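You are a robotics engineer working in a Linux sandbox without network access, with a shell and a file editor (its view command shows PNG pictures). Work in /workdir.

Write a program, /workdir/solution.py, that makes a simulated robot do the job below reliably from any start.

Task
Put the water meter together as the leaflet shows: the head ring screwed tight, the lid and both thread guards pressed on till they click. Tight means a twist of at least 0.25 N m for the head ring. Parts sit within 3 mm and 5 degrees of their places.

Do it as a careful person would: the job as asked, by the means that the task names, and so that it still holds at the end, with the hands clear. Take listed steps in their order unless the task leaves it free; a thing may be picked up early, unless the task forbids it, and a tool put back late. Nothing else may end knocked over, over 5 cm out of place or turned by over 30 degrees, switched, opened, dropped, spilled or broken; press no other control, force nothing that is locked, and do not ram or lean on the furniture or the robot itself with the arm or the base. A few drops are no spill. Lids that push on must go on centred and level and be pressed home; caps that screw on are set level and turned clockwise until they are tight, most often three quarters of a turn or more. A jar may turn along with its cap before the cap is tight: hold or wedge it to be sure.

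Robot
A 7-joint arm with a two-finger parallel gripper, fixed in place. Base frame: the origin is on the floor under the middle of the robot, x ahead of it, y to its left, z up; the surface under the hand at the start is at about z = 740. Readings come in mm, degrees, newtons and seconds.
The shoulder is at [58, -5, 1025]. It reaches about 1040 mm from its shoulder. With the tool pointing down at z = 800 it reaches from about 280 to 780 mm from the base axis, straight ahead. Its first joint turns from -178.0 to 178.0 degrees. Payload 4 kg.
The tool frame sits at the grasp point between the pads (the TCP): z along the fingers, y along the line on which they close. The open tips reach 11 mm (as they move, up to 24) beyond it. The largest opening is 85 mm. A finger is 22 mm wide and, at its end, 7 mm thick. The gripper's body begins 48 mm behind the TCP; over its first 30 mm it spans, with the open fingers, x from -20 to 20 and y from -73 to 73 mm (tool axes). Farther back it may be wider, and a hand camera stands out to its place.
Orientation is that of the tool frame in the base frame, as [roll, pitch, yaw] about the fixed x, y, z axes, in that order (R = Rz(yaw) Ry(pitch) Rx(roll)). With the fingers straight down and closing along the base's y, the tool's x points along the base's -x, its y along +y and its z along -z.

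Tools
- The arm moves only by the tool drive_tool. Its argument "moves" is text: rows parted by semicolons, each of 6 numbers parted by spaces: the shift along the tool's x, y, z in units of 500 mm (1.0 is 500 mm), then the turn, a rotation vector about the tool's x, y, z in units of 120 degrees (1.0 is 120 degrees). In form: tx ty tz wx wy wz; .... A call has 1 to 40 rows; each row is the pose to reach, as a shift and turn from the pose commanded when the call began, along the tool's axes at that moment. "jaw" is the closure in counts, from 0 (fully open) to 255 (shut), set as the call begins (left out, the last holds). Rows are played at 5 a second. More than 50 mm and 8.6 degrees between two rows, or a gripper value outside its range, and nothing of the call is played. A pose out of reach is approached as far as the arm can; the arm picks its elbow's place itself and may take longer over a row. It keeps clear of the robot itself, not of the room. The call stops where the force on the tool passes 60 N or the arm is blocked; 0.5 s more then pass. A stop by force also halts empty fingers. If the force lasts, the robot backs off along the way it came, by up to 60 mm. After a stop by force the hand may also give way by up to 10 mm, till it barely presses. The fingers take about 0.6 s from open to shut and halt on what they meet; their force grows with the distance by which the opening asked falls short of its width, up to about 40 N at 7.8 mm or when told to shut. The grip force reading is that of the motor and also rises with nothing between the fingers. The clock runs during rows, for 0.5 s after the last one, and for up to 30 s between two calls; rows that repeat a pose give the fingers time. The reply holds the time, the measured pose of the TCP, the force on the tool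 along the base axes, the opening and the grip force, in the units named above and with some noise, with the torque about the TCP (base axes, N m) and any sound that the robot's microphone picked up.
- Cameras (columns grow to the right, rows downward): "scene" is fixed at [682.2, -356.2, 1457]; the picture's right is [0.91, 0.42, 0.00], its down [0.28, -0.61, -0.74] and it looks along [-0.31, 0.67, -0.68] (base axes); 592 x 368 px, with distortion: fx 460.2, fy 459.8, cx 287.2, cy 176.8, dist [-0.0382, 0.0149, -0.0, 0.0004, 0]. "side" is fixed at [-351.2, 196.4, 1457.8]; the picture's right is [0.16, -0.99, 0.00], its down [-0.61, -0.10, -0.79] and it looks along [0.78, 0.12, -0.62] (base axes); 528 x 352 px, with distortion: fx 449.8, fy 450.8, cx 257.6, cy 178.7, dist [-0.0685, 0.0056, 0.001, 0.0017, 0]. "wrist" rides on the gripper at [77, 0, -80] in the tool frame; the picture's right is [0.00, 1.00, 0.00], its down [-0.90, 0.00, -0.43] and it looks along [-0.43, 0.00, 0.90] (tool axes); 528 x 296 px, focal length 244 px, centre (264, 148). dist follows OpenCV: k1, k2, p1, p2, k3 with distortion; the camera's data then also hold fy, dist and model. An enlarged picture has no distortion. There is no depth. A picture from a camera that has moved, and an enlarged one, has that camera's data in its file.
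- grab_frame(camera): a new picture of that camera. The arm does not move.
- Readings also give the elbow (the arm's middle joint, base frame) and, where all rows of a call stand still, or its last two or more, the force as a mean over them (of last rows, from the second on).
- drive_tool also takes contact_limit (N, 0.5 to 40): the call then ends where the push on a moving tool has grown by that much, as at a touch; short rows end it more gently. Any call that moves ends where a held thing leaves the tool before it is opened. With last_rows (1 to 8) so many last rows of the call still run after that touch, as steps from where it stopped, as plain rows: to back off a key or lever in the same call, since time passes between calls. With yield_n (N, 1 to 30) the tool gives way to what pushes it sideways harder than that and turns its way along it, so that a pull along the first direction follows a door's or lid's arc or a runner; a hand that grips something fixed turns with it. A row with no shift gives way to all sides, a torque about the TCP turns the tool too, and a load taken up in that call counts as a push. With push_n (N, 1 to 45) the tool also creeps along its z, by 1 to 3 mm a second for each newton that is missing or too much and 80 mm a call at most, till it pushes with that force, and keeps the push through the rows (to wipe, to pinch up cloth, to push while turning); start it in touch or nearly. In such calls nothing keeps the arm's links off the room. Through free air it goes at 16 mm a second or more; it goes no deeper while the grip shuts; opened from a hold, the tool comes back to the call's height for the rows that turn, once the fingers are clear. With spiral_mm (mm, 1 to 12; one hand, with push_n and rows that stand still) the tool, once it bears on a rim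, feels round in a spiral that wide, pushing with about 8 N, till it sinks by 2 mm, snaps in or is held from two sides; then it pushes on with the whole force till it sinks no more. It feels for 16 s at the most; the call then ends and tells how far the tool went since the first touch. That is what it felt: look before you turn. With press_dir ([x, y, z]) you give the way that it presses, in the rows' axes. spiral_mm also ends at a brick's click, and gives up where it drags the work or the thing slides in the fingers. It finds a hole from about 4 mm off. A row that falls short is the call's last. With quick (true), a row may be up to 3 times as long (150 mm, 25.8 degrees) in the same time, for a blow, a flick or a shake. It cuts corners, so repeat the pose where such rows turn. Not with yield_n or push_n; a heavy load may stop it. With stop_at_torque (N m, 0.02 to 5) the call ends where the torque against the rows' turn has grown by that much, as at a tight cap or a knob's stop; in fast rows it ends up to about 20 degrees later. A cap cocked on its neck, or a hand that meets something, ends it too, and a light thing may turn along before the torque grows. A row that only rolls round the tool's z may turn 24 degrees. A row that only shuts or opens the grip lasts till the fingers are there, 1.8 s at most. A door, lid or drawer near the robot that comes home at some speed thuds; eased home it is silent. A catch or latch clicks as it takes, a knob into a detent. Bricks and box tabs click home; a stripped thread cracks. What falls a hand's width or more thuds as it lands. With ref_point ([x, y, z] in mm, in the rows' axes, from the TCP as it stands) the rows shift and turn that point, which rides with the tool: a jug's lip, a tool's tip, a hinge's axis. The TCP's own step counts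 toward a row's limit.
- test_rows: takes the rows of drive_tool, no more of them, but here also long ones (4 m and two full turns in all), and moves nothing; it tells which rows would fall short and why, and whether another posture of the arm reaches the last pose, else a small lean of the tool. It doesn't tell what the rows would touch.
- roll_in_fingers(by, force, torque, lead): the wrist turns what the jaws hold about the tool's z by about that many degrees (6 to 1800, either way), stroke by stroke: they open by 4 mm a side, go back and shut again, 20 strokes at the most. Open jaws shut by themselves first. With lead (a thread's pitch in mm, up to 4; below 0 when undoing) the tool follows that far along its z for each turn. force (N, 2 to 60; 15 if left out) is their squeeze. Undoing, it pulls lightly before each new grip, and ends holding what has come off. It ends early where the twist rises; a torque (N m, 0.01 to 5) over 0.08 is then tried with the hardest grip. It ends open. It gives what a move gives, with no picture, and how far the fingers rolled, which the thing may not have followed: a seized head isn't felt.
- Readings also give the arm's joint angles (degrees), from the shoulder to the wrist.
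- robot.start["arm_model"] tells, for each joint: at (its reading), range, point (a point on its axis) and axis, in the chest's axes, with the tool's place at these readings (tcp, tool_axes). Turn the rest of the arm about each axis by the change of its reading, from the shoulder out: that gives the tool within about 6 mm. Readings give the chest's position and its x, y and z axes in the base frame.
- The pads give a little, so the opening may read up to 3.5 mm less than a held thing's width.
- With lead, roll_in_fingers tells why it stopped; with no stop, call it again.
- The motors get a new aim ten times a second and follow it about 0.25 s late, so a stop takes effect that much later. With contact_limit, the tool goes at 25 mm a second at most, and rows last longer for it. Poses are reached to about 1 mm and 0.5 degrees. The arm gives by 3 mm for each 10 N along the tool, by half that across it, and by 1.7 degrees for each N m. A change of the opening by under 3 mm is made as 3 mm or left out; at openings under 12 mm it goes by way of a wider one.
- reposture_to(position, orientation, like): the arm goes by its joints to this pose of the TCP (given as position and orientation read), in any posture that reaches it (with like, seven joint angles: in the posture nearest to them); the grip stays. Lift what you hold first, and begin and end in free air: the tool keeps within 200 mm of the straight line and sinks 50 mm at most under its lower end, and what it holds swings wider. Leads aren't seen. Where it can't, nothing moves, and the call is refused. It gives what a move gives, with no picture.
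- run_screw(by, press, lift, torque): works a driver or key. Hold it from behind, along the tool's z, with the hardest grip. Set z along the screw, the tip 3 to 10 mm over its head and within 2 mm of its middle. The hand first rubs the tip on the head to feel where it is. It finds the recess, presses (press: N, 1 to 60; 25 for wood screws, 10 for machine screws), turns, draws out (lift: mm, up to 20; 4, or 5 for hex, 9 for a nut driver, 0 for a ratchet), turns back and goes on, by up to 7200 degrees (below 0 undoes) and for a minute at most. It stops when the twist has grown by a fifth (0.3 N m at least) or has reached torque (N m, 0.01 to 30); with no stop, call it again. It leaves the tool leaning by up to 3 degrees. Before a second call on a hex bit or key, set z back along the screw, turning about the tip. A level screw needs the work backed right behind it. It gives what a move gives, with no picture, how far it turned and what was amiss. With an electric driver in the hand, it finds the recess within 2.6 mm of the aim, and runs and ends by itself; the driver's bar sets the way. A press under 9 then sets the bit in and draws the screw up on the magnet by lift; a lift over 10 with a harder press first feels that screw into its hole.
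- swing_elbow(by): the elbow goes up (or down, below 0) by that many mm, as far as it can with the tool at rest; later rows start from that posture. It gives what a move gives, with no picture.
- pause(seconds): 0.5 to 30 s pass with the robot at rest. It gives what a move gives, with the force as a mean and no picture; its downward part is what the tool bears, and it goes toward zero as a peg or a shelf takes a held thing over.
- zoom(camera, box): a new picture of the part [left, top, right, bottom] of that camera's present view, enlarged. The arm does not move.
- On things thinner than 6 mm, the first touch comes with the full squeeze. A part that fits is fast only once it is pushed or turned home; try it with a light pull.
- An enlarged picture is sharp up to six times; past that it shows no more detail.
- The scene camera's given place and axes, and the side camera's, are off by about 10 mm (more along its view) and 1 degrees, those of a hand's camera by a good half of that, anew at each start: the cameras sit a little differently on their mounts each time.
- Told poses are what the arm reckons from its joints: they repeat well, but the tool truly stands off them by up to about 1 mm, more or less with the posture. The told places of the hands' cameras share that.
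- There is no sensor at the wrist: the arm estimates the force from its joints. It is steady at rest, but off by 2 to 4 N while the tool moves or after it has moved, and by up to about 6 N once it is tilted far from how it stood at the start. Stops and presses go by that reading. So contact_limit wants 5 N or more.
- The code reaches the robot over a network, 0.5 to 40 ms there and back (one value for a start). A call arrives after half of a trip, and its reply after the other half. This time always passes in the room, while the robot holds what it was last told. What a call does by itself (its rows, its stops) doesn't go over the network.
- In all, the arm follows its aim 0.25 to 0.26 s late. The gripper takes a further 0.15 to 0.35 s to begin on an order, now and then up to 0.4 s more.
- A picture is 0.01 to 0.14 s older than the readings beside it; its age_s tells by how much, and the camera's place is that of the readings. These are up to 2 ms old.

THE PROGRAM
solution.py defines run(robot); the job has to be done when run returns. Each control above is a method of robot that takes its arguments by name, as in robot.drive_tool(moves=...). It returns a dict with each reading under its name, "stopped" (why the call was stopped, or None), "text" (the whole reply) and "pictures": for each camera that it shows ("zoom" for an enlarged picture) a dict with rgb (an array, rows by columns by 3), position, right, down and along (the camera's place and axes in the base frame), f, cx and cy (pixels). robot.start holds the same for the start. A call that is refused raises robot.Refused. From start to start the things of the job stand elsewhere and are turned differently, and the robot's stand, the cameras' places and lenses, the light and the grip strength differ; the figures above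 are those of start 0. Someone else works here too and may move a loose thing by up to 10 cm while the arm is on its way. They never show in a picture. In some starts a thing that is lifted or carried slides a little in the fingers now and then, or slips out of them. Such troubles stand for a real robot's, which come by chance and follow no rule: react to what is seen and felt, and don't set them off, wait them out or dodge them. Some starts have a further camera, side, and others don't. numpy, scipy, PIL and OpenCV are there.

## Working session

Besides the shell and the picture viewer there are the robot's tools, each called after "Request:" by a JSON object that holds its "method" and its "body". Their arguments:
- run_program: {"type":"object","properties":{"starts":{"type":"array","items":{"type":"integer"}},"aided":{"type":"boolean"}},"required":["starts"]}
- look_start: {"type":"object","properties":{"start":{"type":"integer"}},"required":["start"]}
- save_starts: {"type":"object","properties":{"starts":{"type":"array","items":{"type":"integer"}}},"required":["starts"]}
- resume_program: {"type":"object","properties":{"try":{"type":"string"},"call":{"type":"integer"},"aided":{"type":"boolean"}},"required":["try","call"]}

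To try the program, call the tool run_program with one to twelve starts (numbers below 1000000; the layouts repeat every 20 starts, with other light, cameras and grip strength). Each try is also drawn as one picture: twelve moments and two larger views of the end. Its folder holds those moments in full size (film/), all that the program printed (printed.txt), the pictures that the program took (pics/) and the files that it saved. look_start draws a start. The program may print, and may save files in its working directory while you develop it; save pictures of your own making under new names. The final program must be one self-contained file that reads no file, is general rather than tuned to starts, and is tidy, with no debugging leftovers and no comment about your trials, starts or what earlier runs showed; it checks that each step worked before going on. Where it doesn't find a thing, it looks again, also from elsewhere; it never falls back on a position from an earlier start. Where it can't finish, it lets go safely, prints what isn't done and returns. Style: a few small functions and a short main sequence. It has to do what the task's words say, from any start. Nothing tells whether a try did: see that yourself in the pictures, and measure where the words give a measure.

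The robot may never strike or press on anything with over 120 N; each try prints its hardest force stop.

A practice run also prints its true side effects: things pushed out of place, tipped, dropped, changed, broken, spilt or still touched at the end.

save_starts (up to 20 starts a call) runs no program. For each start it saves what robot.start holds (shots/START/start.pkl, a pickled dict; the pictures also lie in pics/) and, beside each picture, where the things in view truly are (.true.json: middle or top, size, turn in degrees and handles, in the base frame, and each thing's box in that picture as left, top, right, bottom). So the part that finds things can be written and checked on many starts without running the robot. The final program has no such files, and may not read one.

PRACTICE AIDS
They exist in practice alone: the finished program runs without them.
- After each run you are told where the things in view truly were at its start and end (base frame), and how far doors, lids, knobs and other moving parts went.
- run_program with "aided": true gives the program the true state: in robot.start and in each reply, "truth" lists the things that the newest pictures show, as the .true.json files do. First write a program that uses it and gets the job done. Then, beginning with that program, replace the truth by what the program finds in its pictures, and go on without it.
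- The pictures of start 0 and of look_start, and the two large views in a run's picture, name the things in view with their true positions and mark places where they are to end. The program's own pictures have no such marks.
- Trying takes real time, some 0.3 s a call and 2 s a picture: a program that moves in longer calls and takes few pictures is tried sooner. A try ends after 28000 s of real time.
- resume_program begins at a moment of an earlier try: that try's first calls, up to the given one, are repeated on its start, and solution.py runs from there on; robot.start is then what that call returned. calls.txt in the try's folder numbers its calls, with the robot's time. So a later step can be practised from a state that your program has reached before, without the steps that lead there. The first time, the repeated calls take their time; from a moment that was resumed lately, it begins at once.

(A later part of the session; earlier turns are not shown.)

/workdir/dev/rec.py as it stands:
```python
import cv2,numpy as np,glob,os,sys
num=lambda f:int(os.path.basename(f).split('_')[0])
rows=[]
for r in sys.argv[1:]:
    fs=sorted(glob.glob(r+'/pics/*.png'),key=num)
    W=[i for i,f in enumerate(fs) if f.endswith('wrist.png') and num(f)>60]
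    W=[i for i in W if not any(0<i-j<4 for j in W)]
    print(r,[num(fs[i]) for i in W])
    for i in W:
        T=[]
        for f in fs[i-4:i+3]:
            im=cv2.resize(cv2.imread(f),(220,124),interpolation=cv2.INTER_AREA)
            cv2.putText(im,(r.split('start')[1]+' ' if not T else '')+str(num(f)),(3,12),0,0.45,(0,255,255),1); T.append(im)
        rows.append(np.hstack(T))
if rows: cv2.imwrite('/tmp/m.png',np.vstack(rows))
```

Request:
{"method": "run_program", "body": {"starts": [1905,3005,3126,3247,3368,3489,3610,3731,3852,3973,4094]}}

```text
start 1905: the program ran to its end; ended at 892 s after 521 calls; force stops 0; side effects: none; picture: runs/044_start1905/film.png
truly, at the start (base frame, mm): sieve basket middle [422.0, -80.0, 752.0], turned -92.0 degrees; measuring cup middle [404.0, 42.0, 755.0], turned -139.0 degrees; impeller middle [353.0, 143.0, 763.0], turned -79.0 degrees; bearing plate middle [317.0, -91.0, 747.0], turned 141.0 degrees; dial register middle [549.0, -238.0, 752.0], turned -106.0 degrees; seal ring middle [410.0, -234.0, 752.0], turned -90.0 degrees; head ring middle [515.0, 24.0, 771.0], turned -36.0 degrees; dial lid middle [388.0, -373.0, 746.0], turned -150.0 degrees; thread guard middle [336.0, -22.0, 756.0], turned -162.0 degrees; thread guard middle [460.0, -172.0, 756.0], turned -139.0 degrees; seal tin middle [420.0, 390.0, 748.0], turned -90.0 degrees; brown mailer right inner wall middle [415.0, 493.0, 741.0], turned to 0.0 degrees (shut 90.0, open 0.0); brown mailer right wall top middle [415.0, 528.0, 741.0], turned to 0.0 degrees (shut 90.0, open 0.0); brown mailer right outer wall middle [415.0, 564.0, 741.0], turned to -0.0 degrees (shut 90.0, open 0.0)
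truly, at the end (base frame, mm): sieve basket middle [500.0, -90.0, 804.0], turned 76.0 degrees; measuring cup middle [500.0, -89.0, 810.0], turned -100.0 degrees; impeller middle [500.0, -89.0, 821.0], turned -39.0 degrees; bearing plate middle [500.0, -89.0, 828.0], turned -160.0 degrees; dial register middle [499.0, -90.0, 847.0], turned -33.0 degrees; seal ring middle [500.0, -90.0, 798.0], turned 12.0 degrees; head ring middle [500.0, -90.0, 832.0], turned 12.0 degrees; dial lid middle [500.0, -90.0, 863.0], turned -60.0 degrees; thread guard middle [500.0, -30.0, 777.0], turned 180.0 degrees; thread guard middle [500.0, -151.0, 777.0], turned 1.0 degrees; leaflet middle [788.0, -147.0, 873.0], turned -83.0 degrees
truly, parts that move: brown mailer right inner wall turns from 90 (shut) to 0 (open) degrees: 0 at the start, 0 to 0 on the way, 0 at the end; brown mailer right wall top turns from 90 (shut) to 0 (open) degrees: 0 at the start, 0 to 0 on the way, 0 at the end; brown mailer right outer wall turns from 90 (shut) to 0 (open) degrees: -0 at the start, -0 to -0 on the way, -0 at the end; brown mailer right front ear turns from 90 (shut) to 0 (open) degrees: -0 at the start, -0 to -0 on the way, -0 at the end

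start 3005: the program ran to its end; ended at 993 s after 585 calls; force stops 0; side effects: none; picture: runs/044_start3005/film.png
truly, at the start (base frame, mm): sieve basket middle [422.0, -80.0, 752.0], turned -92.0 degrees; measuring cup middle [404.0, 42.0, 755.0], turned -139.0 degrees; impeller middle [353.0, 143.0, 763.0], turned -79.0 degrees; bearing plate middle [317.0, -91.0, 747.0], turned 141.0 degrees; dial register middle [549.0, -238.0, 752.0], turned -106.0 degrees; seal ring middle [410.0, -234.0, 752.0], turned -90.0 degrees; head ring middle [515.0, 24.0, 771.0], turned -36.0 degrees; dial lid middle [388.0, -373.0, 746.0], turned -150.0 degrees; thread guard middle [336.0, -22.0, 756.0], turned -162.0 degrees; thread guard middle [460.0, -172.0, 756.0], turned -139.0 degrees; leaflet middle [788.0, -147.0, 873.0], turned -83.0 degrees
truly, at the end (base frame, mm): sieve basket middle [500.0, -91.0, 804.0], turned 0.0 degrees; measuring cup middle [500.0, -90.0, 810.0], turned -91.0 degrees; impeller middle [500.0, -90.0, 821.0], turned -39.0 degrees; bearing plate middle [500.0, -90.0, 828.0], turned -159.0 degrees; dial register middle [500.0, -91.0, 847.0], turned -35.0 degrees; seal ring middle [499.0, -90.0, 798.0], turned 15.0 degrees; head ring middle [500.0, -90.0, 832.0], turned 6.0 degrees; dial lid middle [500.0, -90.0, 863.0], turned -60.0 degrees; thread guard middle [500.0, -151.0, 777.0], turned -1.0 degrees; thread guard middle [500.0, -30.0, 777.0], turned 0.0 degrees; leaflet middle [788.0, -147.0, 873.0], turned -83.0 degrees
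truly, parts that move: brown mailer right inner wall turns from 90 (shut) to 0 (open) degrees: 0 at the start, 0 to 0 on the way, 0 at the end; brown mailer right wall top turns from 90 (shut) to 0 (open) degrees: 0 at the start, 0 to 0 on the way, 0 at the end; brown mailer right outer wall turns from 90 (shut) to 0 (open) degrees: -0 at the start, -0 to -0 on the way, -0 at the end; brown mailer right front ear turns from 90 (shut) to 0 (open) degrees: -0 at the start, -0 to -0 on the way, -0 at the end

start 3126: the program ran to its end; ended at 628 s after 388 calls; force stops 0; side effects: none; picture: runs/044_start3126/film.png
truly, at the start (base frame, mm): sieve basket middle [272.0, 452.0, 752.0], turned 142.0 degrees; measuring cup middle [396.0, 416.0, 755.0], turned 177.0 degrees; impeller middle [351.0, 713.0, 763.0], turned 151.0 degrees; bearing plate middle [486.0, 596.0, 747.0], turned 103.0 degrees; dial register middle [369.0, 590.0, 752.0], turned 53.0 degrees; seal ring middle [527.0, 336.0, 752.0], turned -45.0 degrees; head ring middle [638.0, 445.0, 771.0], turned -64.0 degrees; dial lid middle [586.0, 537.0, 746.0], turned -156.0 degrees; thread guard middle [354.0, 453.0, 756.0], turned -119.0 degrees; thread guard middle [448.0, 366.0, 756.0], turned -115.0 degrees
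truly, at the end (base frame, mm): sieve basket middle [488.0, 503.0, 804.0], turned 167.0 degrees; measuring cup middle [487.0, 502.0, 810.0], turned -158.0 degrees; impeller middle [487.0, 503.0, 821.0], turned -147.0 degrees; bearing plate middle [487.0, 502.0, 828.0], turned -162.0 degrees; dial register middle [488.0, 503.0, 847.0], turned 78.0 degrees; seal ring middle [487.0, 503.0, 798.0], turned 20.0 degrees; head ring middle [488.0, 502.0, 832.0], turned 23.0 degrees; dial lid middle [488.0, 502.0, 863.0], turned -81.0 degrees; thread guard middle [445.0, 545.0, 777.0], turned -136.0 degrees; thread guard middle [531.0, 459.0, 777.0], turned -136.0 degrees; leaflet middle [664.0, 703.0, 873.0], turned -48.0 degrees
truly, parts that move: brown mailer right inner wall turns from 90 (shut) to 0 (open) degrees: 0 at the start, 0 to 0 on the way, 0 at the end; brown mailer right outer wall turns from 90 (shut) to 0 (open) degrees: -0 at the start, -0 to -0 on the way, -0 at the end

start 3247: the program ran to its end; ended at 891 s after 543 calls; force stops 0; side effects: none; picture: runs/044_start3247/film.png
truly, at the start (base frame, mm): sieve basket middle [498.0, 380.0, 752.0], turned 115.0 degrees; measuring cup middle [342.0, 749.0, 755.0], turned -62.0 degrees; impeller middle [303.0, 421.0, 763.0], turned 12.0 degrees; bearing plate middle [223.0, 562.0, 747.0], turned 15.0 degrees; dial register middle [368.0, 602.0, 752.0], turned -133.0 degrees; seal ring middle [456.0, 265.0, 752.0], turned -45.0 degrees; head ring middle [277.0, 229.0, 771.0], turned -31.0 degrees; dial lid middle [611.0, 274.0, 746.0], turned 168.0 degrees; thread guard middle [248.0, 384.0, 756.0], turned -137.0 degrees; thread guard middle [417.0, 307.0, 756.0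], turned -97.0 degrees; seal tin middle [21.0, 714.0, 748.0], turned -45.0 degrees
truly, at the end (base frame, mm): sieve basket middle [416.0, 431.0, 804.0], turned 90.0 degrees; measuring cup middle [417.0, 432.0, 810.0], turned 4.0 degrees; impeller middle [417.0, 432.0, 821.0], turned 58.0 degrees; bearing plate middle [417.0, 432.0, 828.0], turned 30.0 degrees; dial register middle [418.0, 432.0, 847.0], turned -108.0 degrees; seal ring middle [416.0, 431.0, 798.0], turned 42.0 degrees; head ring middle [417.0, 431.0, 832.0], turned 22.0 degrees; dial lid middle [417.0, 431.0, 863.0], turned -127.0 degrees; thread guard middle [374.0, 474.0, 777.0], turned -135.0 degrees; thread guard middle [460.0, 389.0, 777.0], turned -136.0 degrees; leaflet middle [661.0, 555.0, 873.0], turned -43.0 degrees
truly, parts that move: brown mailer right inner wall turns from 90 (shut) to 0 (open) degrees: 0 at the start, 0 to 0 on the way, 0 at the end; brown mailer right wall top turns from 90 (shut) to 0 (open) degrees: 0 at the start, 0 to 0 on the way, 0 at the end; brown mailer right lid wing turns from 90 (shut) to 0 (open) degrees: 0 at the start, 0 to 0 on the way, 0 at the end; brown mailer right back ear turns from 90 (shut) to 0 (open) degrees: 0 at the start, 0 to 0 on the way, 0 at the end; brown mailer right outer wall turns from 90 (shut) to 0 (open) degrees: -0 at the start, -0 to -0 on the way, -0 at the end

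start 3368: the program ran to its end; ended at 617 s after 398 calls; force stops 0; side effects: none; picture: runs/044_start3368/film.png
truly, at the start (base frame, mm): sieve basket middle [116.0, 476.0, 752.0], turned -162.0 degrees; measuring cup middle [286.0, 582.0, 755.0], turned 137.0 degrees; impeller middle [361.0, 661.0, 763.0], turned 146.0 degrees; bearing plate middle [147.0, 649.0, 747.0], turned 164.0 degrees; dial register middle [489.0, 530.0, 752.0], turned -44.0 degrees; seal ring middle [421.0, 302.0, 752.0], turned -46.0 degrees; head ring middle [474.0, 392.0, 771.0], turned 124.0 degrees; dial lid middle [622.0, 264.0, 746.0], turned -55.0 degrees; thread guard middle [285.0, 396.0, 756.0], turned -119.0 degrees; thread guard middle [334.0, 300.0, 756.0], turned -85.0 degrees
truly, at the end (base frame, mm): sieve basket middle [381.0, 468.0, 804.0], turned -157.0 degrees; measuring cup middle [381.0, 468.0, 810.0], turned 162.0 degrees; impeller middle [382.0, 467.0, 821.0], turned -148.0 degrees; bearing plate middle [381.0, 467.0, 828.0], turned 169.0 degrees; dial register middle [382.0, 467.0, 847.0], turned 1.0 degrees; seal ring middle [382.0, 468.0, 798.0], turned 40.0 degrees; head ring middle [382.0, 467.0, 832.0], turned -100.0 degrees; dial lid middle [382.0, 467.0, 863.0], turned 10.0 degrees; thread guard middle [339.0, 510.0, 777.0], turned -136.0 degrees; thread guard middle [425.0, 424.0, 777.0], turned -135.0 degrees; leaflet middle [596.0, 637.0, 873.0], turned -44.0 degrees
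truly, parts that move: brown mailer right inner wall turns from 90 (shut) to 0 (open) degrees: 0 at the start, 0 to 0 on the way, 0 at the end; brown mailer right wall top turns from 90 (shut) to 0 (open) degrees: 0 at the start, 0 to 0 on the way, 0 at the end; brown mailer right outer wall turns from 90 (shut) to 0 (open) degrees: -0 at the start, -0 to -0 on the way, -0 at the end; brown mailer right back ear turns from 90 (shut) to 0 (open) degrees: 0 at the start, 0 to 0 on the way, 0 at the end; brown mailer right front ear turns from 90 (shut) to 0 (open) degrees: -0 at the start, -0 to -0 on the way, -0 at the end

start 3489: the program ran to its end; ended at 590 s after 373 calls; force stops 0; side effects: none; picture: runs/044_start3489/film.png
truly, at the start (base frame, mm): sieve basket middle [396.0, 520.0, 752.0], turned -15.0 degrees; measuring cup middle [252.0, 390.0, 755.0], turned 68.0 degrees; impeller middle [363.0, 385.0, 763.0], turned 37.0 degrees; bearing plate middle [237.0, 276.0, 747.0], turned -86.0 degrees; dial register middle [447.0, 454.0, 752.0], turned 99.0 degrees; seal ring middle [491.0, 159.0, 752.0], turned -45.0 degrees; head ring middle [612.0, 284.0, 771.0], turned -116.0 degrees; dial lid middle [434.0, 66.0, 746.0], turned -62.0 degrees; thread guard middle [362.0, 257.0, 756.0], turned -111.0 degrees; thread guard middle [334.0, 196.0, 756.0], turned -126.0 degrees
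truly, at the end (base frame, mm): sieve basket middle [452.0, 326.0, 804.0], turned 20.0 degrees; measuring cup middle [452.0, 326.0, 810.0], turned 92.0 degrees; impeller middle [452.0, 326.0, 821.0], turned 6.0 degrees; bearing plate middle [452.0, 327.0, 828.0], turned -51.0 degrees; dial register middle [452.0, 326.0, 847.0], turned 144.0 degrees; seal ring middle [452.0, 325.0, 798.0], turned 47.0 degrees; head ring middle [452.0, 325.0, 832.0], turned -51.0 degrees; dial lid middle [452.0, 325.0, 863.0], turned 12.0 degrees; thread guard middle [410.0, 368.0, 777.0], turned -136.0 degrees; thread guard middle [495.0, 283.0, 777.0], turned -146.0 degrees; leaflet middle [697.0, 503.0, 873.0], turned -42.0 degrees
truly, parts that move: brown mailer right inner wall turns from 90 (shut) to 0 (open) degrees: 0 at the start, 0 to 0 on the way, 0 at the end; brown mailer right wall top turns from 90 (shut) to 0 (open) degrees: 0 at the start, 0 to 0 on the way, 0 at the end

start 3610: the program ran to its end; ended at 693 s after 420 calls; force stops 0; side effects: none; picture: runs/044_start3610/film.png
truly, at the start (base frame, mm): sieve basket middle [599.0, -288.0, 752.0], turned 146.0 degrees; measuring cup middle [306.0, -62.0, 755.0], turned -161.0 degrees; impeller middle [393.0, 155.0, 763.0], turned -38.0 degrees; bearing plate middle [521.0, -246.0, 747.0], turned -44.0 degrees; dial register middle [560.0, -5.0, 752.0], turned 157.0 degrees; seal ring middle [408.0, -284.0, 752.0], turned -91.0 degrees; head ring middle [623.0, -464.0, 771.0], turned 52.0 degrees; dial lid middle [483.0, -407.0, 746.0], turned 131.0 degrees; thread guard middle [447.0, 28.0, 756.0], turned -136.0 degrees; thread guard middle [328.0, -148.0, 756.0], turned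 -136.0 degrees; seal tin middle [420.0, 340.0, 748.0], turned -90.0 degrees; brown mailer right inner wall middle [415.0, 443.0, 741.0], turned to 0.0 degrees (shut 90.0, open 0.0); brown mailer right wall top middle [415.0, 478.0, 741.0], turned to 0.0 degrees (shut 90.0, open 0.0); brown mailer right outer wall middle [415.0, 514.0, 741.0], turned to -0.0 degrees (shut 90.0, open 0.0); brown mailer right back ear middle [503.0, 525.0, 741.0], turned to 0.0 degrees (shut 90.0, open 0.0); brown mailer right front ear middle [328.0, 525.0, 741.0], turned to -0.0 degrees (shut 90.0, open 0.0)
truly, at the end (base frame, mm): sieve basket middle [500.0, -141.0, 804.0], turned -147.0 degrees; measuring cup middle [500.0, -140.0, 810.0], turned -103.0 degrees; impeller middle [500.0, -140.0, 821.0], turned -40.0 degrees; bearing plate middle [499.0, -140.0, 828.0], turned 114.0 degrees; dial register middle [499.0, -140.0, 847.0], turned -155.0 degrees; seal ring middle [499.0, -140.0, 798.0], turned -158.0 degrees; head ring middle [500.0, -140.0, 832.0], turned 161.0 degrees; dial lid middle [500.0, -140.0, 863.0], turned -139.0 degrees; thread guard middle [500.0, -80.0, 777.0], turned 1.0 degrees; thread guard middle [500.0, -201.0, 777.0], turned 0.0 degrees; leaflet middle [788.0, -63.0, 873.0], turned -92.0 degrees
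truly, parts that move: brown mailer right inner wall turns from 90 (shut) to 0 (open) degrees: 0 at the start, 0 to 0 on the way, 0 at the end; brown mailer right wall top turns from 90 (shut) to 0 (open) degrees: 0 at the start, 0 to 0 on the way, 0 at the end; brown mailer right outer wall turns from 90 (shut) to 0 (open) degrees: -0 at the start, -0 to -0 on the way, -0 at the end; brown mailer right back ear turns from 90 (shut) to 0 (open) degrees: 0 at the start, 0 to 0 on the way, 0 at the end; brown mailer right front ear turns from 90 (shut) to 0 (open) degrees: -0 at the start, -0 to -0 on the way, -0 at the end; brown mailer right lid wing turns from 90 (shut) to 0 (open) degrees: 0 at the start, 0 to 0 on the way, 0 at the end

start 3731: the program ran to its end; ended at 634 s after 406 calls; force stops 0; side effects: none; picture: runs/044_start3731/film.png
truly, at the start (base frame, mm): sieve basket middle [299.0, 723.0, 752.0], turned -150.0 degrees; measuring cup middle [269.0, 566.0, 755.0], turned -95.0 degrees; impeller middle [590.0, 494.0, 763.0], turned -36.0 degrees; bearing plate middle [221.0, 513.0, 747.0], turned 45.0 degrees; dial register middle [625.0, 385.0, 752.0], turned 172.0 degrees; seal ring middle [491.0, 369.0, 752.0], turned -41.0 degrees; head ring middle [418.0, 304.0, 771.0], turned -92.0 degrees; dial lid middle [538.0, 628.0, 746.0], turned -37.0 degrees; thread guard middle [406.0, 468.0, 756.0], turned -137.0 degrees; thread guard middle [333.0, 426.0, 756.0], turned -84.0 degrees
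truly, at the end (base frame, mm): sieve basket middle [452.0, 538.0, 804.0], turned -85.0 degrees; measuring cup middle [452.0, 537.0, 810.0], turned -70.0 degrees; impeller middle [452.0, 537.0, 821.0], turned 59.0 degrees; bearing plate middle [452.0, 537.0, 828.0], turned 60.0 degrees; dial register middle [452.0, 537.0, 847.0], turned -133.0 degrees; seal ring middle [453.0, 538.0, 798.0], turned 43.0 degrees; head ring middle [452.0, 537.0, 832.0], turned -46.0 degrees; dial lid middle [452.0, 537.0, 863.0], turned 8.0 degrees; thread guard middle [495.0, 495.0, 777.0], turned 44.0 degrees; thread guard middle [410.0, 580.0, 777.0], turned -135.0 degrees; leaflet middle [641.0, 771.0, 873.0], turned -46.0 degrees
truly, parts that move: brown mailer right inner wall turns from 90 (shut) to 0 (open) degrees: 0 at the start, 0 to 0 on the way, 0 at the end; brown mailer right wall top turns from 90 (shut) to 0 (open) degrees: 0 at the start, 0 to 0 on the way, 0 at the end; brown mailer right back ear turns from 90 (shut) to 0 (open) degrees: 0 at the start, 0 to 0 on the way, 0 at the end; brown mailer right outer wall turns from 90 (shut) to 0 (open) degrees: -0 at the start, -0 to -0 on the way, -0 at the end

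start 3852: the program ran to its end; ended at 632 s after 388 calls; force stops 0; side effects: none; picture: runs/044_start3852/film.png
truly, at the start (base frame, mm): sieve basket middle [599.0, 370.0, 752.0], turned 148.0 degrees; measuring cup middle [321.0, 723.0, 755.0], turned 138.0 degrees; impeller middle [670.0, 411.0, 763.0], turned 88.0 degrees; bearing plate middle [362.0, 611.0, 747.0], turned -49.0 degrees; dial register middle [249.0, 542.0, 752.0], turned 63.0 degrees; seal ring middle [527.0, 265.0, 752.0], turned -45.0 degrees; head ring middle [596.0, 476.0, 771.0], turned -40.0 degrees; dial lid middle [809.0, 314.0, 746.0], turned -75.0 degrees; thread guard middle [340.0, 426.0, 756.0], turned -127.0 degrees; thread guard middle [393.0, 402.0, 756.0], turned -92.0 degrees
truly, at the end (base frame, mm): sieve basket middle [488.0, 432.0, 804.0], turned -110.0 degrees; measuring cup middle [488.0, 432.0, 810.0], turned 171.0 degrees; impeller middle [488.0, 432.0, 821.0], turned 161.0 degrees; bearing plate middle [488.0, 432.0, 828.0], turned -24.0 degrees; dial register middle [488.0, 432.0, 847.0], turned 77.0 degrees; seal ring middle [488.0, 432.0, 798.0], turned 48.0 degrees; head ring middle [488.0, 431.0, 832.0], turned 15.0 degrees; dial lid middle [488.0, 431.0, 863.0], turned 20.0 degrees; thread guard middle [531.0, 388.0, 777.0], turned -135.0 degrees; thread guard middle [445.0, 474.0, 777.0], turned -127.0 degrees; leaflet middle [696.0, 649.0, 873.0], turned -42.0 degrees
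truly, parts that move: brown mailer right inner wall turns from 90 (shut) to 0 (open) degrees: 0 at the start, 0 to 0 on the way, 0 at the end; brown mailer right lid wing turns from 90 (shut) to 0 (open) degrees: 0 at the start, 0 to 0 on the way, 0 at the end; brown mailer right back ear turns from 90 (shut) to 0 (open) degrees: 0 at the start, 0 to 0 on the way, 0 at the end; brown mailer right outer wall turns from 90 (shut) to 0 (open) degrees: -0 at the start, -0 to -0 on the way, -0 at the end; brown mailer right front ear turns from 90 (shut) to 0 (open) degrees: -0 at the start, -0 to -0 on the way, -0 at the end

start 3973: the program ran to its end; ended at 705 s after 438 calls; force stops 0; side effects: none; picture: runs/044_start3973/film.png
truly, at the start (base frame, mm): sieve basket middle [559.0, 358.0, 752.0], turned -107.0 degrees; measuring cup middle [440.0, 496.0, 755.0], turned -137.0 degrees; impeller middle [411.0, 121.0, 763.0], turned -56.0 degrees; bearing plate middle [246.0, 351.0, 747.0], turned -45.0 degrees; dial register middle [191.0, 424.0, 752.0], turned -143.0 degrees; seal ring middle [456.0, 195.0, 752.0], turned -45.0 degrees; head ring middle [542.0, 242.0, 771.0], turned -159.0 degrees; dial lid middle [501.0, 456.0, 746.0], turned -55.0 degrees; thread guard middle [247.0, 277.0, 756.0], turned -71.0 degrees; thread guard middle [310.0, 258.0, 756.0], turned -93.0 degrees
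truly, at the end (base frame, mm): sieve basket middle [417.0, 361.0, 804.0], turned 34.0 degrees; measuring cup middle [417.0, 361.0, 810.0], turned -102.0 degrees; impeller middle [417.0, 361.0, 821.0], turned 6.0 degrees; bearing plate middle [417.0, 361.0, 828.0], turned -20.0 degrees; dial register middle [417.0, 361.0, 847.0], turned -128.0 degrees; seal ring middle [417.0, 360.0, 798.0], turned 45.0 degrees; head ring middle [417.0, 361.0, 833.0], turned -82.0 degrees; dial lid middle [417.0, 361.0, 863.0], turned -10.0 degrees; thread guard middle [374.0, 404.0, 777.0], turned -137.0 degrees; thread guard middle [460.0, 318.0, 777.0], turned -135.0 degrees; leaflet middle [582.0, 622.0, 873.0], turned -42.0 degrees
truly, parts that move: brown mailer right inner wall turns from 90 (shut) to 0 (open) degrees: 0 at the start, 0 to 0 on the way, 0 at the end; brown mailer right wall top turns from 90 (shut) to 0 (open) degrees: 0 at the start, 0 to 0 on the way, 0 at the end

start 4094: the program ran to its end; ended at 619 s after 393 calls; force stops 0; side effects: none; picture: runs/044_start4094/film.png
truly, at the start (base frame, mm): sieve basket middle [356.0, 228.0, 752.0], turned -131.0 degrees; measuring cup middle [489.0, 267.0, 755.0], turned -133.0 degrees; impeller middle [435.0, 150.0, 763.0], turned -51.0 degrees; bearing plate middle [571.0, 464.0, 747.0], turned 60.0 degrees; dial register middle [230.0, 563.0, 752.0], turned 48.0 degrees; seal ring middle [526.0, 197.0, 752.0], turned -49.0 degrees; head ring middle [356.0, 410.0, 771.0], turned 64.0 degrees; dial lid middle [603.0, 280.0, 746.0], turned -162.0 degrees; thread guard middle [320.0, 335.0, 756.0], turned -98.0 degrees; thread guard middle [399.0, 263.0, 756.0], turned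 -110.0 degrees
truly, at the end (base frame, mm): sieve basket middle [488.0, 361.0, 804.0], turned -97.0 degrees; measuring cup middle [488.0, 361.0, 810.0], turned -78.0 degrees; impeller middle [488.0, 361.0, 821.0], turned 7.0 degrees; bearing plate middle [488.0, 361.0, 828.0], turned 5.0 degrees; dial register middle [488.0, 361.0, 847.0], turned 63.0 degrees; seal ring middle [488.0, 360.0, 798.0], turned 32.0 degrees; head ring middle [488.0, 361.0, 832.0], turned 98.0 degrees; dial lid middle [488.0, 361.0, 863.0], turned -127.0 degrees; thread guard middle [445.0, 404.0, 777.0], turned -135.0 degrees; thread guard middle [531.0, 318.0, 777.0], turned 45.0 degrees; leaflet middle [706.0, 540.0, 873.0], turned -45.0 degrees
truly, parts that move: brown mailer right inner wall turns from 90 (shut) to 0 (open) degrees: 0 at the start, 0 to 0 on the way, 0 at the end; brown mailer right wall top turns from 90 (shut) to 0 (open) degrees: 0 at the start, 0 to 0 on the way, 0 at the end; brown mailer right outer wall turns from 90 (shut) to 0 (open) degrees: -0 at the start, -0 to -0 on the way, -0 at the end; brown mailer right back ear turns from 90 (shut) to 0 (open) degrees: 0 at the start, 0 to 0 on the way, 0 at the end; brown mailer right front ear turns from 90 (shut) to 0 (open) degrees: -0 at the start, -0 to -0 on the way, -0 at the end
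```

```bash
cd /workdir; cp solution.py dev_v4/solution_glarefix.py; cat runs/044_*/printed.txt; python3 dev/rec.py runs/044_*; python3 - <<'E'
import cv2,glob,numpy as np
T=[]
for r in sorted(glob.glob('/workdir/runs/044_*')):
    im=cv2.resize(cv2.imread(sorted(glob.glob(r+'/film/*.png'))[-1]),(400,250),interpolation=cv2.INTER_AREA)
    cv2.putText(im,r.split('start')[1],(3,16),0,0.6,(0,255,255),2); T.append(im)
T.append(T[0]*0)
cv2.imwrite('/tmp/e.png',np.vstack([np.hstack(T[i:i+4]) for i in range(0,12,4)]))
E
```

```text
runs/044_start1905 [95, 187, 464, 503]
runs/044_start3005 [158, 417, 458, 492, 520]
runs/044_start3126 []
runs/044_start3247 [64, 128, 328, 364, 392]
runs/044_start3368 [61]
runs/044_start3489 []
runs/044_start3610 [266]
runs/044_start3731 []
runs/044_start3852 []
runs/044_start3973 [74, 160]
runs/044_start4094 []
```

View /tmp/m.png

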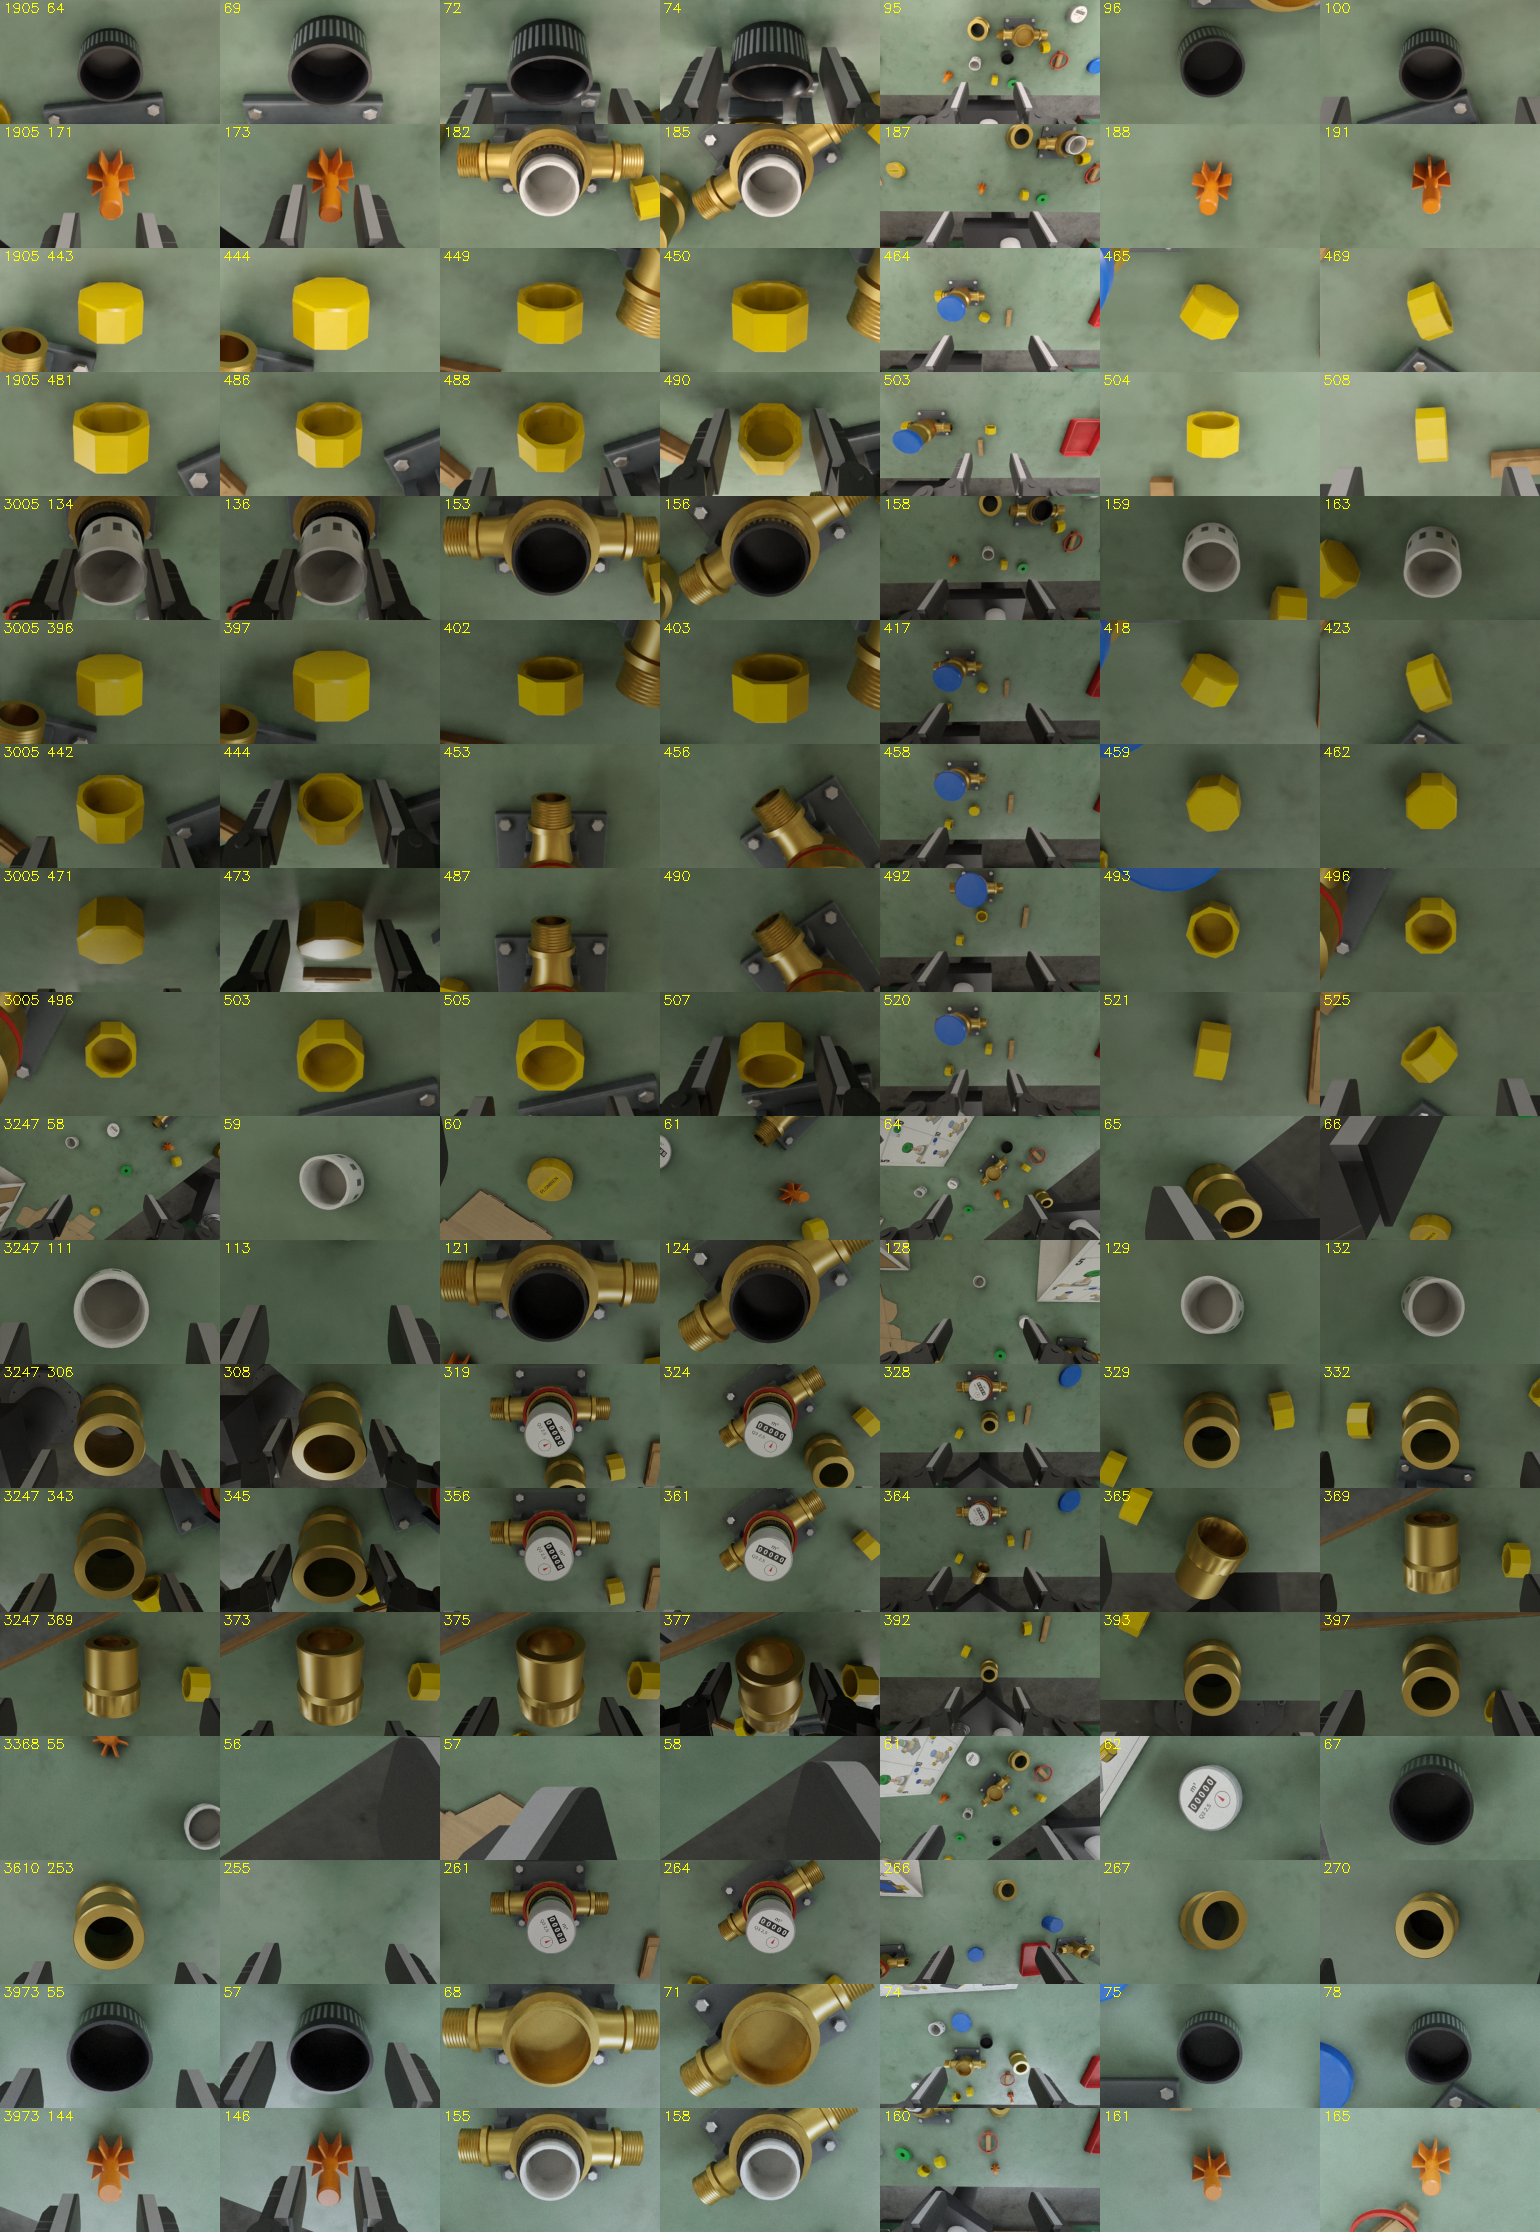

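View /tmp/e.png

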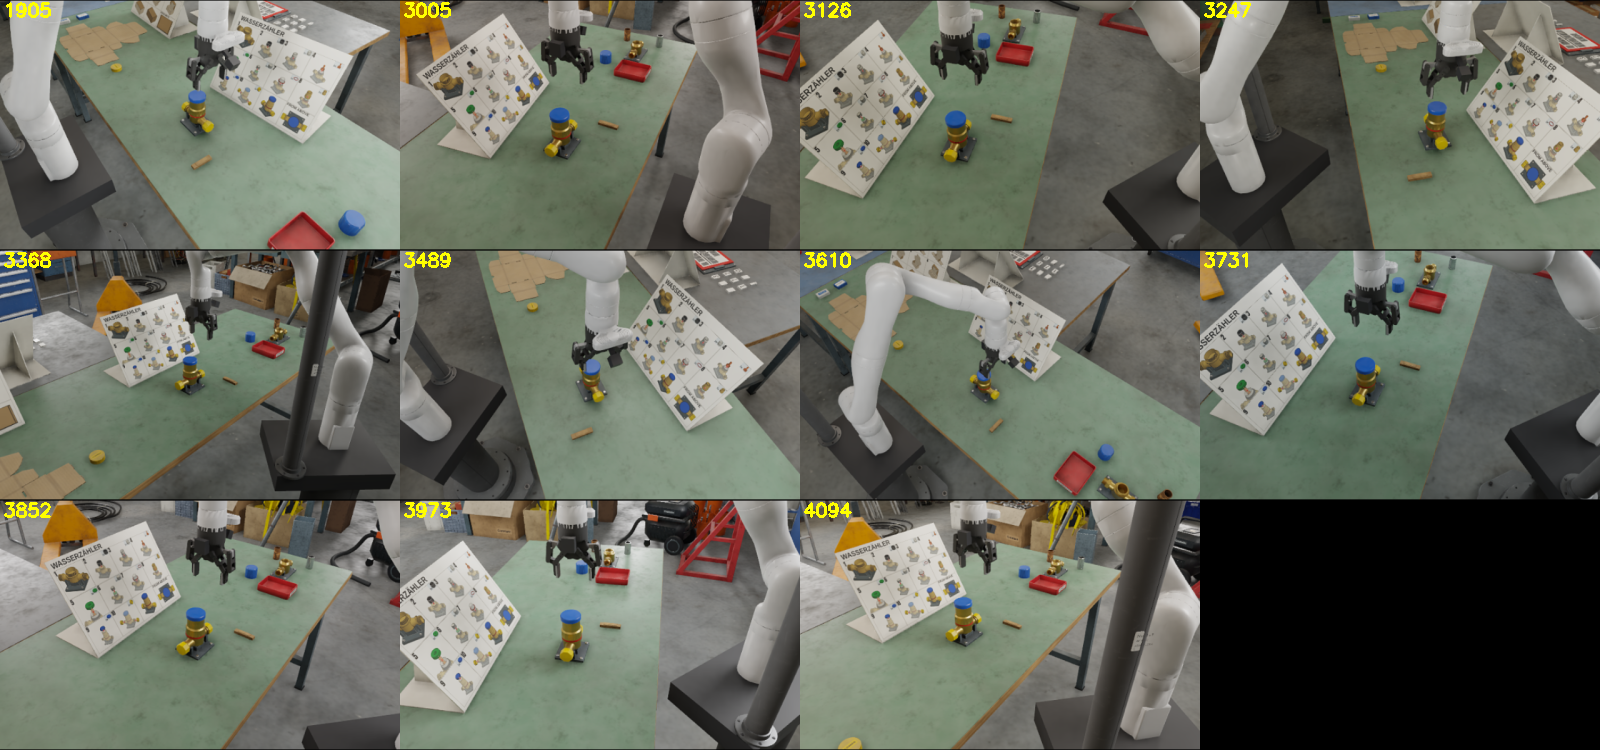

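```bash
cd /workdir; cat > dev/seq.py <<'E'
import cv2,numpy as np,glob,os,sys
num=lambda f:int(os.path.basename(f).split('_')[0])
T=[]
for spec in sys.argv[1:]:
    r,a,b=spec.split(':')
    for f in sorted(glob.glob(f'/workdir/runs/{r}/pics/*.png'),key=num):
        if int(a)<=num(f)<=int(b):
            im=cv2.resize(cv2.imread(f),(264,148),interpolation=cv2.INTER_AREA)
            cv2.putText(im,r.split('start')[1]+' '+os.path.basename(f)[:-4],(3,12),0,0.45,(0,255,255),1); T.append(im)
    while len(T)%6: T.append(T[0]*0)
cv2.imwrite('/tmp/m.png',np.vstack([np.hstack(T[i:i+6]) for i in range(0,len(T),6)]))
E
python3 dev/seq.py 044_start1905:22:112 044_start3005:118:170; sed -n 30,92p runs/044_start1905/calls.txt | awk '{printf "%s:%s:%s ", $1,$2,$4}'; echo; echo; sed -n 105,150p runs/044_start3005/calls.txt | awk '{printf "%s:%s:%s ", $1,$2,$4}'
```

```text
30:33.1:zoom 31:34.9:drive_tool 32:37.5:drive_tool 33:37.5:zoom 34:40.1:drive_tool 35:40.1:zoom 36:41.9:drive_tool 37:41.9:zoom 38:43.3:drive_tool 39:44.4:drive_tool 40:46.5:drive_tool 41:47.4:drive_tool 42:48.7:drive_tool 43:51.0:drive_tool 44:52.3:drive_tool 45:52.3:zoom 46:54.9:drive_tool 47:55.6:drive_tool 48:55.6:zoom 49:58.2:drive_tool 50:58.2:grab_frame 51:58.3:zoom 52:69.3:drive_tool 53:73.8:drive_tool 54:73.8:zoom 55:81.0:drive_tool 56:83.0:drive_tool 57:83.9:drive_tool 58:83.9:zoom 59:86.5:drive_tool 60:86.5:zoom 61:88.3:drive_tool 62:88.3:zoom 63:90.2:drive_tool 64:90.3:test_rows 65:92.0:drive_tool 66:95.3:drive_tool 67:98.4:drive_tool 68:100.4:drive_tool 69:101.6:drive_tool 70:102.7:drive_tool 71:104.4:drive_tool 72:105.3:drive_tool 73:106.2:drive_tool 74:109.5:drive_tool 75:110.6:drive_tool 76:123.5:reposture_to 77:126.2:drive_tool 78:126.2:grab_frame 79:126.3:zoom 80:136.6:drive_tool 81:140.5:drive_tool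 82:140.5:zoom 83:148.3:drive_tool 84:152.2:drive_tool 85:156.2:drive_tool 86:156.2:zoom 87:158.9:drive_tool 88:158.9:zoom 89:160.7:drive_tool 90:160.7:zoom 91:162.1:drive_tool 92:163.7:drive_tool 

105:132.8:drive_tool 106:132.8:zoom 107:133.8:drive_tool 108:134.8:drive_tool 109:134.8:zoom 110:135.8:drive_tool 111:138.4:drive_tool 112:140.1:drive_tool 113:140.2:zoom 114:141.2:drive_tool 115:141.2:zoom 116:142.3:drive_tool 117:143.6:drive_tool 118:144.6:drive_tool 119:145.4:test_rows 120:146.3:drive_tool 121:150.7:drive_tool 122:152.0:drive_tool 123:153.1:drive_tool 124:154.2:drive_tool 125:156.0:drive_tool 126:157.1:drive_tool 127:158.3:drive_tool 128:161.8:drive_tool 129:163.1:drive_tool 130:163.2:zoom 131:165.8:drive_tool 132:166.5:drive_tool 133:166.5:zoom 134:168.9:drive_tool 135:169.0:grab_frame 136:169.1:zoom 137:178.9:drive_tool 138:182.4:drive_tool 139:182.5:zoom 140:192.2:drive_tool 141:195.7:drive_tool 142:196.4:drive_tool 143:196.5:zoom 144:198.0:drive_tool 145:201.1:drive_tool 146:202.0:drive_tool 147:202.1:zoom 148:204.7:drive_tool 149:204.7:zoom 150:206.5:drive_tool 
```

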